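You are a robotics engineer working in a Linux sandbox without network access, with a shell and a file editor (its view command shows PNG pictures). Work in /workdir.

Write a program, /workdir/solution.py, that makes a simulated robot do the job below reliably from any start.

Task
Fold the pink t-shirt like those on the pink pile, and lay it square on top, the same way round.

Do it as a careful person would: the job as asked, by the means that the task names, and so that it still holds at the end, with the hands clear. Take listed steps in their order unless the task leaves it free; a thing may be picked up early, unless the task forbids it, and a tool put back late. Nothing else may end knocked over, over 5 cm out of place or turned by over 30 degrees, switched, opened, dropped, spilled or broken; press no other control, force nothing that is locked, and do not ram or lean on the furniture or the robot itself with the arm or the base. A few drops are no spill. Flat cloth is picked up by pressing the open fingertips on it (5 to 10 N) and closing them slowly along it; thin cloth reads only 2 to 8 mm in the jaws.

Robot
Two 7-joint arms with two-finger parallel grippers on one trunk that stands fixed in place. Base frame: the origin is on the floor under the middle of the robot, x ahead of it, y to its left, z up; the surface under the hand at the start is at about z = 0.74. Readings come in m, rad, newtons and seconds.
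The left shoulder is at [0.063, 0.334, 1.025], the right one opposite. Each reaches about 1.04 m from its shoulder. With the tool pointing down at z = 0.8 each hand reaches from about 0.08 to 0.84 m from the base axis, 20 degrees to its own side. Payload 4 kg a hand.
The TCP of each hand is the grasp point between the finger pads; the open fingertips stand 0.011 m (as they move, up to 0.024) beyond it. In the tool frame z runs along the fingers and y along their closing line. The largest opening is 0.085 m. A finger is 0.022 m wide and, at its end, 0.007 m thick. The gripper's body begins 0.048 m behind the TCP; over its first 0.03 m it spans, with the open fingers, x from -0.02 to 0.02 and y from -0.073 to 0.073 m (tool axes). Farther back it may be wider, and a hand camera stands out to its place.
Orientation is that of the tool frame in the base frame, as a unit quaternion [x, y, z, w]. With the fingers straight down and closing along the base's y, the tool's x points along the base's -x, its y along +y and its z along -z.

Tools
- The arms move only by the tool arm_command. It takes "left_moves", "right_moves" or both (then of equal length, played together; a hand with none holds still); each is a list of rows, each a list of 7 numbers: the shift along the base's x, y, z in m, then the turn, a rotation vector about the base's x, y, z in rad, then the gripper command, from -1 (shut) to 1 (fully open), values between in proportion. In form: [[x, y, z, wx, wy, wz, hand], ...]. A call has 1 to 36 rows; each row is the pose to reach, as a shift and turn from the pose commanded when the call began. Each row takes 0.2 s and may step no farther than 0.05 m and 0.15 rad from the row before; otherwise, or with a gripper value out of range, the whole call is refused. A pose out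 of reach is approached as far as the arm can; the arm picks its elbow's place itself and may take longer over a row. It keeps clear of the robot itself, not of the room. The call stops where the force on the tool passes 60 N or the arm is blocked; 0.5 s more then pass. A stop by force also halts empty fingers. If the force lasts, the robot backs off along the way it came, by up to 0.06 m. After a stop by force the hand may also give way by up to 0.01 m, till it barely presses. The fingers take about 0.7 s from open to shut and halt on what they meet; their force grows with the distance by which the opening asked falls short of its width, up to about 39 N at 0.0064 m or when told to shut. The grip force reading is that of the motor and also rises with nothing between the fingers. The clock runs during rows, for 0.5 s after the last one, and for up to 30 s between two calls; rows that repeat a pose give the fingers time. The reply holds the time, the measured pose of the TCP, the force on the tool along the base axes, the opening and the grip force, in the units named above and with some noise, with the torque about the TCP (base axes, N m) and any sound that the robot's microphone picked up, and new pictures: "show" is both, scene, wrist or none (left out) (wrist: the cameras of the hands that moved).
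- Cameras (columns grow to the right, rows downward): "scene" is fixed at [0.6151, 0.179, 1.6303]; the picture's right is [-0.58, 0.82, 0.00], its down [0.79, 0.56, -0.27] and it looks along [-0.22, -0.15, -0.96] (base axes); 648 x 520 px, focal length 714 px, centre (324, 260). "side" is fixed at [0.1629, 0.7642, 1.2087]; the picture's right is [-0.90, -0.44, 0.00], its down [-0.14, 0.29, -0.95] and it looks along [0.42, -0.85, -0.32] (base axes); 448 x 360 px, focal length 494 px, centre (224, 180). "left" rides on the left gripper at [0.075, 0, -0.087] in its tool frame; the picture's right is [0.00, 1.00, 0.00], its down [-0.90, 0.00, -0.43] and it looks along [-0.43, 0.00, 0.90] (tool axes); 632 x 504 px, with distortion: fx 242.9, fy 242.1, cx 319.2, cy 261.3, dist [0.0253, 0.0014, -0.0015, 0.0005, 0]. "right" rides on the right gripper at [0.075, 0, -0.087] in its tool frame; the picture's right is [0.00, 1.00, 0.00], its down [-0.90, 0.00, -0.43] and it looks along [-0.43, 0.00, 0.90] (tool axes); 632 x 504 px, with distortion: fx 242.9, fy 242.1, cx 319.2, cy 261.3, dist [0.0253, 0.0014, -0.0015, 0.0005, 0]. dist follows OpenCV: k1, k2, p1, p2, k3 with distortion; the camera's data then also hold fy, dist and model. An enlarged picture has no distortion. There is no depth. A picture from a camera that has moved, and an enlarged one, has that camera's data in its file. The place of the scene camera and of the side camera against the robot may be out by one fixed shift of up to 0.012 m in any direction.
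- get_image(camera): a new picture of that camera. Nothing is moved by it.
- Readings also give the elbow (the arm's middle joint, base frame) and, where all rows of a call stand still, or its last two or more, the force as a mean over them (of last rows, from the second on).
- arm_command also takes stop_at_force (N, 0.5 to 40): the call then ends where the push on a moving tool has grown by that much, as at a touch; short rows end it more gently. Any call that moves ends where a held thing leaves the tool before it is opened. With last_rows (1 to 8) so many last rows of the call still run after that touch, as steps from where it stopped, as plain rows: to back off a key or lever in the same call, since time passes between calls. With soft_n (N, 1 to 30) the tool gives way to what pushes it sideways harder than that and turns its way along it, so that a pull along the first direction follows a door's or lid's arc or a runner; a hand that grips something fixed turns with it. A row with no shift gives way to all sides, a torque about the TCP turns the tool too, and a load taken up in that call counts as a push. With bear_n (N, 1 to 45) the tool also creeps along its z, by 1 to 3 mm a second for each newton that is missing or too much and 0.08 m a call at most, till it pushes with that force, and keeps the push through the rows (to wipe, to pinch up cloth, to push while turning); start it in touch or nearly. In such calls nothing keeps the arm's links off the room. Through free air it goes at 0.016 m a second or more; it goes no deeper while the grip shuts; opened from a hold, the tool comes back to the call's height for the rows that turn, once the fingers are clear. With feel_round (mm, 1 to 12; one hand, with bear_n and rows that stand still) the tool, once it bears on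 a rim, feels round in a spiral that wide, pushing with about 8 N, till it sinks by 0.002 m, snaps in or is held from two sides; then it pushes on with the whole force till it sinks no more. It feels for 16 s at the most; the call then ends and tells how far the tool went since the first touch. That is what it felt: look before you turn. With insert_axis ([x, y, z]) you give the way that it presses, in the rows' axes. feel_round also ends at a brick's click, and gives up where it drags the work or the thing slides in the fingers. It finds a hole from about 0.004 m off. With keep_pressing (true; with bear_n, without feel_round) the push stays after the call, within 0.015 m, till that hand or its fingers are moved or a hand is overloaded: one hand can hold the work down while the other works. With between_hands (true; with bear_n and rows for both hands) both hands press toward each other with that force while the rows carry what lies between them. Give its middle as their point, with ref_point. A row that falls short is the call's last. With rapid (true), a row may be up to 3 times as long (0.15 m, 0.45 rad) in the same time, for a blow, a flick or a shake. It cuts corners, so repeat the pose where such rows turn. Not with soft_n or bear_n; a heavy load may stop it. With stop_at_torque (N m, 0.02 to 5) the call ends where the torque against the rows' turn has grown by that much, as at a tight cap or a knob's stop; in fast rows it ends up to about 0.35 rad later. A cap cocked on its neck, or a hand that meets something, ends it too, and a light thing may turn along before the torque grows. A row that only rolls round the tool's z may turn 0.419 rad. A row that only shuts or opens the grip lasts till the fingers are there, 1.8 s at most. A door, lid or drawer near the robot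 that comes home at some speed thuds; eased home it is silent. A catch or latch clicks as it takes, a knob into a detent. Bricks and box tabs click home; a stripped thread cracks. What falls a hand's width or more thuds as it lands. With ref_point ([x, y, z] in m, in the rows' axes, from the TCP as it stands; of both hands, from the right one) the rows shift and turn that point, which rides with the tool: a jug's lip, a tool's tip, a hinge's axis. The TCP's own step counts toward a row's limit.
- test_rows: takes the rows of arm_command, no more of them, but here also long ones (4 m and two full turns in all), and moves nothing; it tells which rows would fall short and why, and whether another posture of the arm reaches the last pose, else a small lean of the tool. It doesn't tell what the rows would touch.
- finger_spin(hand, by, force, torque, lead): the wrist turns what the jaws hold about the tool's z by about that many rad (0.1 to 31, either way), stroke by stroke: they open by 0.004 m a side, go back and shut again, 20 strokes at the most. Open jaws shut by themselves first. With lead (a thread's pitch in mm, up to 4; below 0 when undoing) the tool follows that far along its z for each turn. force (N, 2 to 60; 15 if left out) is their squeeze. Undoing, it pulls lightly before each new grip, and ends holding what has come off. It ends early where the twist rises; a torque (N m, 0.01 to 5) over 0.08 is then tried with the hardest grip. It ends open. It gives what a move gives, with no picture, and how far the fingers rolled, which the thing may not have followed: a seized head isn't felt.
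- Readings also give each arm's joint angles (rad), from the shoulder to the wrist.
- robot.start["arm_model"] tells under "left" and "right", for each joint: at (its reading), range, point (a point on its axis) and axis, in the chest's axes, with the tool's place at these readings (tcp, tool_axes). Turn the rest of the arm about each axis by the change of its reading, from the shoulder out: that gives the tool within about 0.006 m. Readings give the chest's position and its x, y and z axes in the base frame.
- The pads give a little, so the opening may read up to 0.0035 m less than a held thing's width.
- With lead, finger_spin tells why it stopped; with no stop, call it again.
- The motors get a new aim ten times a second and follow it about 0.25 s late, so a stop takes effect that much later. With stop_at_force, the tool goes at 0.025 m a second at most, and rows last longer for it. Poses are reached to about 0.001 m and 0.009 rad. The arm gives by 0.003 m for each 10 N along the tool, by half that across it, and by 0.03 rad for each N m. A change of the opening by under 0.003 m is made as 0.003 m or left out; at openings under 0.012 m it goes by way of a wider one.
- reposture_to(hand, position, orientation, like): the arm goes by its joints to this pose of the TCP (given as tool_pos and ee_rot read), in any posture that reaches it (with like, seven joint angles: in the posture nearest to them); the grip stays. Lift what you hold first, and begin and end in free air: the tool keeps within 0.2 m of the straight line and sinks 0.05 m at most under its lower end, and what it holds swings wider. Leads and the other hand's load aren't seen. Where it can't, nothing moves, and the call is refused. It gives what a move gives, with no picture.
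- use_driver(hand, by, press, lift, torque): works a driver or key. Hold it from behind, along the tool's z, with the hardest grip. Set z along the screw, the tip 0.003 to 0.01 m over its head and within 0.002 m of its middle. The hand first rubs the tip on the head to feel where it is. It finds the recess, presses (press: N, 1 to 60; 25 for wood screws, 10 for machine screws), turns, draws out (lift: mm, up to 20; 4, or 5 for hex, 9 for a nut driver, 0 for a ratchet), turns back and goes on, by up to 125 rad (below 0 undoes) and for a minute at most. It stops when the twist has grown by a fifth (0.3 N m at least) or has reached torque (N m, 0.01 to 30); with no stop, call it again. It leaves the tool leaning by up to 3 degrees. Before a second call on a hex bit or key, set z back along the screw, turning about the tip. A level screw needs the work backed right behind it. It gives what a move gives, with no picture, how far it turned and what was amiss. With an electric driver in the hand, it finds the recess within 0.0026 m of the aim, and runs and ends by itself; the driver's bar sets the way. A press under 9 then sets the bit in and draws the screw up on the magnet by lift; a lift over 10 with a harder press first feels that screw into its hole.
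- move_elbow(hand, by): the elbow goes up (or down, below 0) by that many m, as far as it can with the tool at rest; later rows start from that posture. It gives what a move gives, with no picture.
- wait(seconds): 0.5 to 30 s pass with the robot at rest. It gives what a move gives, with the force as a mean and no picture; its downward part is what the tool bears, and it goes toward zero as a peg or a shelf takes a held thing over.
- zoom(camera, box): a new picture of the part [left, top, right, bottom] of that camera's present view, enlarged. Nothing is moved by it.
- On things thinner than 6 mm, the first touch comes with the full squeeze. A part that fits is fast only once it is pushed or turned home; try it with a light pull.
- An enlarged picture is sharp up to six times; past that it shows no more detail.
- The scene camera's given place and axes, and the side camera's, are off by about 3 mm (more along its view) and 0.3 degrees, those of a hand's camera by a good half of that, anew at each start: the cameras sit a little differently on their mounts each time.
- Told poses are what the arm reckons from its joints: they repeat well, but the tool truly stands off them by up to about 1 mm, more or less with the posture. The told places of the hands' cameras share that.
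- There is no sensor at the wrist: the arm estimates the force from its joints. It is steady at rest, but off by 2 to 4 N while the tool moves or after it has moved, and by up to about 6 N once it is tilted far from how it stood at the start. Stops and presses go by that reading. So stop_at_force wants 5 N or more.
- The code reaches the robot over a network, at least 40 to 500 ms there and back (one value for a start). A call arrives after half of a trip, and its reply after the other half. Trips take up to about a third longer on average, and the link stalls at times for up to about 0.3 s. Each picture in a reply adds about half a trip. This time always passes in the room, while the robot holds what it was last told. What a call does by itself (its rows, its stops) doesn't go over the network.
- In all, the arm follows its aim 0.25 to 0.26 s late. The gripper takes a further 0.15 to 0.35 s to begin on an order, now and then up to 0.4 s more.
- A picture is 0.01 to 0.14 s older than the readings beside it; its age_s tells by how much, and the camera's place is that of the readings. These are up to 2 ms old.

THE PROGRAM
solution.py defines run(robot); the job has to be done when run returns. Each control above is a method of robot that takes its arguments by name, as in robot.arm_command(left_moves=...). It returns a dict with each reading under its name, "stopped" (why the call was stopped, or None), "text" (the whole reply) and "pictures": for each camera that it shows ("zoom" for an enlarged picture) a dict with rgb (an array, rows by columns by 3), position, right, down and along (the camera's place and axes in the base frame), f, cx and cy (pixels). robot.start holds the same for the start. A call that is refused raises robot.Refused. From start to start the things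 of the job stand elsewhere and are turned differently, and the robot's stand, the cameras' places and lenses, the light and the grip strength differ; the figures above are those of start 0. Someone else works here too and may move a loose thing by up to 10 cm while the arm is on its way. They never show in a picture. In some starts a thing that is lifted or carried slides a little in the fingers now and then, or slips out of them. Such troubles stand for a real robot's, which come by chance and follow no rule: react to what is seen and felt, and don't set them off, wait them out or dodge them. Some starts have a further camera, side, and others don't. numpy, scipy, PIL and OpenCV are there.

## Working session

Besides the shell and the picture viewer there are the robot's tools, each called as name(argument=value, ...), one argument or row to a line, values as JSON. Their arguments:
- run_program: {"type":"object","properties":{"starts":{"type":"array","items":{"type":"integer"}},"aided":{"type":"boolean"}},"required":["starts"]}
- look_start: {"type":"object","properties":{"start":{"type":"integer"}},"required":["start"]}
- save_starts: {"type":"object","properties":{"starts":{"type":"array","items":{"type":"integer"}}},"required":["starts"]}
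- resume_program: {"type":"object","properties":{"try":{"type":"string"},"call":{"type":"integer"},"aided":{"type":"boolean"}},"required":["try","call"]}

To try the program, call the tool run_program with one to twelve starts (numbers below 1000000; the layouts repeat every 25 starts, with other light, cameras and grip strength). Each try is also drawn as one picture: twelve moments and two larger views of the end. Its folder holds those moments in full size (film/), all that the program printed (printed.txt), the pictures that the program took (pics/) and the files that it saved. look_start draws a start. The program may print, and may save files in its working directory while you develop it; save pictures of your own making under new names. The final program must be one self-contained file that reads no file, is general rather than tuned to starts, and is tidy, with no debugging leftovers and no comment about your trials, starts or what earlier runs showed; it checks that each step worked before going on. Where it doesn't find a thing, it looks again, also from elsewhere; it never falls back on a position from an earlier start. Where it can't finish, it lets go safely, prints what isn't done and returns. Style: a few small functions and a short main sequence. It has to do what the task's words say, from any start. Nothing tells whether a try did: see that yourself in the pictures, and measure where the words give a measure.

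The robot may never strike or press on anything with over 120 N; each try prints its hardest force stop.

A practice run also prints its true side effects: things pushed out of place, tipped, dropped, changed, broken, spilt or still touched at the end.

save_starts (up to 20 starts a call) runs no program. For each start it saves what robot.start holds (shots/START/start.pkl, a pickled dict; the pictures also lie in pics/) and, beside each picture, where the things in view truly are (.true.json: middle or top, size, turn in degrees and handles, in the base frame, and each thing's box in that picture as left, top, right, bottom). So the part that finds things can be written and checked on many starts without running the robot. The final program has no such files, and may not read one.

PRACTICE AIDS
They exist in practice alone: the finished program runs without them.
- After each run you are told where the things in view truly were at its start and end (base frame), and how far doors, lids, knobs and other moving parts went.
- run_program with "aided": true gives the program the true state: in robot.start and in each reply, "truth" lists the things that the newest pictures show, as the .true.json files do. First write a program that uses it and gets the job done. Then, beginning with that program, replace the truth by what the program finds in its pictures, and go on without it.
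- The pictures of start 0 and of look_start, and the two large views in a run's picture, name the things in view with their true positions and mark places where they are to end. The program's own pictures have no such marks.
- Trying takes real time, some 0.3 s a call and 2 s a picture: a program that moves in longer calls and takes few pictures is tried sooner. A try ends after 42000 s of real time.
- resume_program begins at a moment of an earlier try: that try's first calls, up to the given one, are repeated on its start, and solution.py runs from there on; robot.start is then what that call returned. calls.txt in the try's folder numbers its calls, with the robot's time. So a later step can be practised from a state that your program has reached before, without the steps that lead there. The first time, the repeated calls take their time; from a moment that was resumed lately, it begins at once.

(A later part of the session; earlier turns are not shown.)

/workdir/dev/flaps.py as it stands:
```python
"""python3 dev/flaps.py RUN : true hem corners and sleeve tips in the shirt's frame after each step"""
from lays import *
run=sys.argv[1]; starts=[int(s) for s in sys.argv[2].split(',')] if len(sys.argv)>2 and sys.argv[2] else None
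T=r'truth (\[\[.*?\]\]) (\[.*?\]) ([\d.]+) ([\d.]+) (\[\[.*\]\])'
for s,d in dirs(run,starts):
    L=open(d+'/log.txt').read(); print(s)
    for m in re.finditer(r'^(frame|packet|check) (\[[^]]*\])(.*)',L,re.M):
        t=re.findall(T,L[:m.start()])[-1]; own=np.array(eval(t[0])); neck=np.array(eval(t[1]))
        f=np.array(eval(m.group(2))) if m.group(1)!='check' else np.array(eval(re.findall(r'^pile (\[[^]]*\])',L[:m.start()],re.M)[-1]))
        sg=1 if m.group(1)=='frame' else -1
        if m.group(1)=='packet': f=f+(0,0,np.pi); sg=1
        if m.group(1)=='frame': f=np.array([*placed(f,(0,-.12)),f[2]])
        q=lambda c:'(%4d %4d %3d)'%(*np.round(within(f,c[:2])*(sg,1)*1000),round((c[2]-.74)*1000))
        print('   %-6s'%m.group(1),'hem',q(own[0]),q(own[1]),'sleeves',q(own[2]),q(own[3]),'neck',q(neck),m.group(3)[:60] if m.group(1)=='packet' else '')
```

run_program(
  starts=[103,104,106,107,108,114,116,117,118,119,120,123],
  aided=true,
)

```text
start 103: the program ran to its end; ended at 270 s after 128 calls; force stops 0; side effects: none; picture: runs/017_start103/film.png
truly, at the start (base frame, m): pink t-shirt middle [0.362, -0.131, 0.766], its own corners (two of the hem, then the upper outer ends) [[0.314, -0.12, 0.742], [0.372, -0.143, 0.767], [0.256, -0.064, 0.742], [0.351, -0.218, 0.741]], the middle of its top edge [0.419, -0.019, 0.743], 20% lying open; folded pink t-shirt middle [0.437, -0.472, 0.771], turned -91.0 degrees; folded pink t-shirt middle [0.446, -0.47, 0.75], turned -94.0 degrees
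truly, at the end (base frame, m): pink t-shirt middle [0.444, -0.478, 0.795], its own corners (two of the hem, then the upper outer ends) [[0.568, -0.415, 0.784], [0.525, -0.584, 0.789], [0.487, -0.43, 0.792], [0.463, -0.512, 0.792]], the middle of its top edge [0.56, -0.469, 0.783], 26% lying open; folded pink t-shirt middle [0.43, -0.473, 0.771], turned -90.0 degrees; folded pink t-shirt middle [0.439, -0.469, 0.75], turned -92.0 degrees
The t-shirt lies folded on the pile.

start 104: the program ran to its end; ended at 359 s after 153 calls; force stops 0; side effects: none; picture: runs/017_start104/film.png
truly, at the start (base frame, m): pink t-shirt middle [0.528, -0.504, 0.766], its own corners (two of the hem, then the upper outer ends) [[0.483, -0.484, 0.742], [0.535, -0.518, 0.767], [0.438, -0.416, 0.742], [0.499, -0.587, 0.741]], the middle of its top edge [0.607, -0.406, 0.743], 20% lying open; folded pink t-shirt middle [0.616, -0.763, 0.771], turned -80.0 degrees; folded pink t-shirt middle [0.627, -0.751, 0.75], turned -83.0 degrees
truly, at the end (base frame, m): pink t-shirt middle [0.607, -0.756, 0.794], its own corners (two of the hem, then the upper outer ends) [[0.734, -0.717, 0.779], [0.731, -0.804, 0.787], [0.65, -0.709, 0.791], [0.638, -0.777, 0.796]], the middle of its top edge [0.72, -0.769, 0.788], 26% lying open; thermometer box middle [0.52, 0.66, 0.749], turned 4.0 degrees; folded pink t-shirt middle [0.598, -0.755, 0.771], turned -85.0 degrees; white mailer right inner wall middle [0.492, 0.796, 0.741], turned to 0.0 degrees (shut 90.0, open 0.0); folded pink t-shirt middle [0.614, -0.74, 0.75], turned -85.0 degrees; white mailer right wall top middle [0.492, 0.83, 0.741], turned to 0.0 degrees (shut 90.0, open 0.0); white mailer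 right front ear middle [0.4, 0.873, 0.741], turned to -0.0 degrees (shut 90.0, open 0.0); white mailer right outer wall middle [0.492, 0.865, 0.741], turned to 0.0 degrees (shut 90.0, open 0.0)
truly, parts that move: white mailer right inner wall turns from 90 (shut) to 0 (open) degrees: 0 at the start, 0 to 0 on the way, 0 at the end; white mailer right wall top turns from 90 (shut) to 0 (open) degrees: 0 at the start, 0 to 0 on the way, 0 at the end; white mailer right front ear turns from 90 (shut) to 0 (open) degrees: -0 at the start, -0 to -0 on the way, -0 at the end; white mailer right outer wall turns from 90 (shut) to 0 (open) degrees: 0 at the start, 0 to 0 on the way, 0 at the end
The t-shirt lies folded on the pile.

start 106: the program ran to its end; ended at 556 s after 261 calls; force stops 0; side effects: none; picture: runs/017_start106/film.png
truly, at the start (base frame, m): pink t-shirt middle [0.469, 0.021, 0.766], its own corners (two of the hem, then the upper outer ends) [[0.419, 0.026, 0.742], [0.479, 0.01, 0.767], [0.356, 0.077, 0.742], [0.467, -0.067, 0.741]], the middle of its top edge [0.513, 0.139, 0.743], 20% lying open; folded pink t-shirt middle [0.53, -0.4, 0.771], turned -105.0 degrees; folded pink t-shirt middle [0.54, -0.401, 0.75], turned -108.0 degrees
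truly, at the end (base frame, m): pink t-shirt middle [0.546, -0.406, 0.793], its own corners (two of the hem, then the upper outer ends) [[0.684, -0.326, 0.742], [0.613, -0.506, 0.785], [0.591, -0.384, 0.789], [0.654, -0.413, 0.78]], the middle of its top edge [0.643, -0.467, 0.771], 30% lying open; folded pink t-shirt middle [0.529, -0.403, 0.771], turned -107.0 degrees; folded pink t-shirt middle [0.539, -0.402, 0.75], turned -109.0 degrees
Setback: a hand did not get where it was sent
The t-shirt lies folded on the pile.

start 107: the program ran to its end; ended at 257 s after 127 calls; force stops 0; side effects: none; picture: runs/017_start107/film.png
truly, at the start (base frame, m): pink t-shirt middle [0.408, 0.217, 0.766], its own corners (two of the hem, then the upper outer ends) [[0.364, 0.24, 0.742], [0.414, 0.203, 0.767], [0.323, 0.31, 0.742], [0.375, 0.136, 0.741]], the middle of its top edge [0.492, 0.311, 0.743], 20% lying open; folded pink t-shirt middle [0.453, -0.207, 0.771], turned -106.0 degrees; folded pink t-shirt middle [0.463, -0.207, 0.75], turned -108.0 degrees
truly, at the end (base frame, m): pink t-shirt middle [0.453, -0.208, 0.794], its own corners (two of the hem, then the upper outer ends) [[0.587, -0.2, 0.786], [0.564, -0.286, 0.788], [0.513, -0.164, 0.79], [0.458, -0.268, 0.794]], the middle of its top edge [0.563, -0.24, 0.79], 25% lying open
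The t-shirt lies folded on the pile.

start 108: the program ran to its end; ended at 303 s after 128 calls; force stops 0; side effects: none; picture: runs/017_start108/film.png
truly, at the start (base frame, m): pink t-shirt middle [0.595, 0.001, 0.766], its own corners (two of the hem, then the upper outer ends) [[0.561, 0.037, 0.742], [0.596, -0.014, 0.767], [0.546, 0.116, 0.742], [0.537, -0.065, 0.741]], the middle of its top edge [0.706, 0.061, 0.743], 20% lying open; folded pink t-shirt middle [0.635, -0.353, 0.771], turned -97.0 degrees; folded pink t-shirt middle [0.644, -0.357, 0.75], turned -100.0 degrees
truly, at the end (base frame, m): pink t-shirt middle [0.652, -0.36, 0.796], its own corners (two of the hem, then the upper outer ends) [[0.773, -0.284, 0.783], [0.73, -0.45, 0.782], [0.693, -0.326, 0.79], [0.701, -0.355, 0.796]], the middle of its top edge [0.762, -0.398, 0.762], 27% lying open
The t-shirt lies folded on the pile.

start 114: the program ran to its end; ended at 282 s after 134 calls; force stops 0; side effects: none; picture: runs/017_start114/film.png
truly, at the start (base frame, m): pink t-shirt middle [0.564, 0.124, 0.766], its own corners (two of the hem, then the upper outer ends) [[0.517, 0.139, 0.742], [0.572, 0.111, 0.767], [0.464, 0.201, 0.742], [0.545, 0.038, 0.741]], the middle of its top edge [0.631, 0.231, 0.743], 20% lying open; folded pink t-shirt middle [0.579, -0.215, 0.771], turned -107.0 degrees; folded pink t-shirt middle [0.589, -0.215, 0.75], turned -110.0 degrees
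truly, at the end (base frame, m): pink t-shirt middle [0.584, -0.215, 0.795], its own corners (two of the hem, then the upper outer ends) [[0.696, -0.207, 0.787], [0.67, -0.321, 0.786], [0.642, -0.171, 0.794], [0.626, -0.272, 0.794]], the middle of its top edge [0.695, -0.256, 0.778], 26% lying open
The t-shirt lies folded on the pile.

start 116: the program ran to its end; ended at 313 s after 138 calls; force stops 0; side effects: none; picture: runs/017_start116/film.png
truly, at the start (base frame, m): pink t-shirt middle [0.493, 0.054, 0.766], its own corners (two of the hem, then the upper outer ends) [[0.443, 0.055, 0.742], [0.504, 0.044, 0.767], [0.376, 0.1, 0.742], [0.499, -0.034, 0.741]], the middle of its top edge [0.527, 0.175, 0.743], 20% lying open; folded pink t-shirt middle [0.533, -0.358, 0.771], turned -69.0 degrees; folded pink t-shirt middle [0.542, -0.346, 0.75], turned -71.0 degrees
truly, at the end (base frame, m): pink t-shirt middle [0.539, -0.346, 0.795], its own corners (two of the hem, then the upper outer ends) [[0.617, -0.262, 0.785], [0.658, -0.413, 0.805], [0.57, -0.279, 0.794], [0.583, -0.375, 0.791]], the middle of its top edge [0.649, -0.304, 0.768], 27% lying open; folded pink t-shirt middle [0.531, -0.358, 0.771], turned -69.0 degrees
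The t-shirt lies folded on the pile.

start 117: the program ran to its end; ended at 363 s after 147 calls; force stops 0; side effects: none; picture: runs/017_start117/film.png
truly, at the start (base frame, m): pink t-shirt middle [0.403, 0.048, 0.766], its own corners (two of the hem, then the upper outer ends) [[0.361, 0.074, 0.742], [0.408, 0.034, 0.767], [0.326, 0.147, 0.742], [0.363, -0.03, 0.741]], the middle of its top edge [0.494, 0.135, 0.743], 20% lying open; folded pink t-shirt middle [0.502, -0.287, 0.771], turned -66.0 degrees; folded pink t-shirt middle [0.509, -0.278, 0.75], turned -69.0 degrees
truly, at the end (base frame, m): pink t-shirt middle [0.507, -0.288, 0.794], its own corners (two of the hem, then the upper outer ends) [[0.598, -0.187, 0.788], [0.652, -0.319, 0.794], [0.536, -0.233, 0.795], [0.574, -0.299, 0.791]], the middle of its top edge [0.614, -0.256, 0.788], 26% lying open
The t-shirt lies folded on the pile.

start 118: the program ran to its end; ended at 330 s after 153 calls; force stops 0; side effects: none; picture: runs/017_start118/film.png
truly, at the start (base frame, m): pink t-shirt middle [0.553, -0.216, 0.766], its own corners (two of the hem, then the upper outer ends) [[0.506, -0.2, 0.742], [0.561, -0.229, 0.767], [0.455, -0.137, 0.742], [0.533, -0.301, 0.741]], the middle of its top edge [0.622, -0.11, 0.743], 20% lying open; folded pink t-shirt middle [0.649, -0.594, 0.771], turned -108.0 degrees; folded pink t-shirt middle [0.659, -0.593, 0.75], turned -111.0 degrees
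truly, at the end (base frame, m): pink t-shirt middle [0.681, -0.569, 0.796], its own corners (two of the hem, then the upper outer ends) [[0.805, -0.556, 0.793], [0.783, -0.651, 0.791], [0.701, -0.504, 0.79], [0.696, -0.598, 0.794]], the middle of its top edge [0.793, -0.58, 0.79], 24% lying open; folded pink t-shirt middle [0.681, -0.587, 0.771], turned -105.0 degrees; folded pink t-shirt middle [0.69, -0.588, 0.75], turned -106.0 degrees
The t-shirt lies folded on the pile.

start 119: the program ran to its end; ended at 279 s after 121 calls; force stops 0; side effects: none; picture: runs/017_start119/film.png
truly, at the start (base frame, m): pink t-shirt middle [0.519, 0.141, 0.766], its own corners (two of the hem, then the upper outer ends) [[0.484, 0.176, 0.742], [0.52, 0.126, 0.767], [0.466, 0.255, 0.742], [0.462, 0.073, 0.741]], the middle of its top edge [0.628, 0.204, 0.743], 20% lying open; folded pink t-shirt middle [0.521, -0.155, 0.771], turned -81.0 degrees; folded pink t-shirt middle [0.533, -0.143, 0.75], turned -84.0 degrees
truly, at the end (base frame, m): pink t-shirt middle [0.513, -0.152, 0.796], its own corners (two of the hem, then the upper outer ends) [[0.608, -0.108, 0.799], [0.609, -0.166, 0.791], [0.555, -0.093, 0.797], [0.542, -0.162, 0.795]], the middle of its top edge [0.633, -0.142, 0.783], 24% lying open
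The t-shirt lies folded on the pile.

start 120: the program ran to its end; ended at 330 s after 137 calls; force stops 0; side effects: none; picture: runs/017_start120/film.png
truly, at the start (base frame, m): pink t-shirt middle [0.562, 0.143, 0.766], its own corners (two of the hem, then the upper outer ends) [[0.515, 0.16, 0.742], [0.57, 0.13, 0.767], [0.465, 0.223, 0.742], [0.541, 0.058, 0.741]], the middle of its top edge [0.632, 0.248, 0.743], 20% lying open; folded pink t-shirt middle [0.588, -0.23, 0.771], turned -69.0 degrees; folded pink t-shirt middle [0.596, -0.218, 0.75], turned -72.0 degrees
truly, at the end (base frame, m): pink t-shirt middle [0.599, -0.224, 0.796], its own corners (two of the hem, then the upper outer ends) [[0.679, -0.137, 0.783], [0.718, -0.267, 0.785], [0.646, -0.17, 0.79], [0.652, -0.264, 0.803]], the middle of its top edge [0.711, -0.193, 0.771], 26% lying open
The t-shirt lies folded on the pile.

start 123: the program ran to its end; ended at 266 s after 128 calls; force stops 0; side effects: none; picture: runs/017_start123/film.png
truly, at the start (base frame, m): pink t-shirt middle [0.607, -0.014, 0.766], its own corners (two of the hem, then the upper outer ends) [[0.567, 0.016, 0.742], [0.61, -0.029, 0.767], [0.539, 0.092, 0.742], [0.56, -0.088, 0.741]], the middle of its top edge [0.706, 0.064, 0.743], 20% lying open; folded pink t-shirt middle [0.577, -0.283, 0.771], turned -94.0 degrees; folded pink t-shirt middle [0.586, -0.283, 0.75], turned -96.0 degrees
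truly, at the end (base frame, m): pink t-shirt middle [0.59, -0.289, 0.795], its own corners (two of the hem, then the upper outer ends) [[0.688, -0.169, 0.791], [0.676, -0.366, 0.79], [0.637, -0.259, 0.786], [0.693, -0.297, 0.778]], the middle of its top edge [0.696, -0.346, 0.768], 29% lying open
The t-shirt lies folded on the pile.
```

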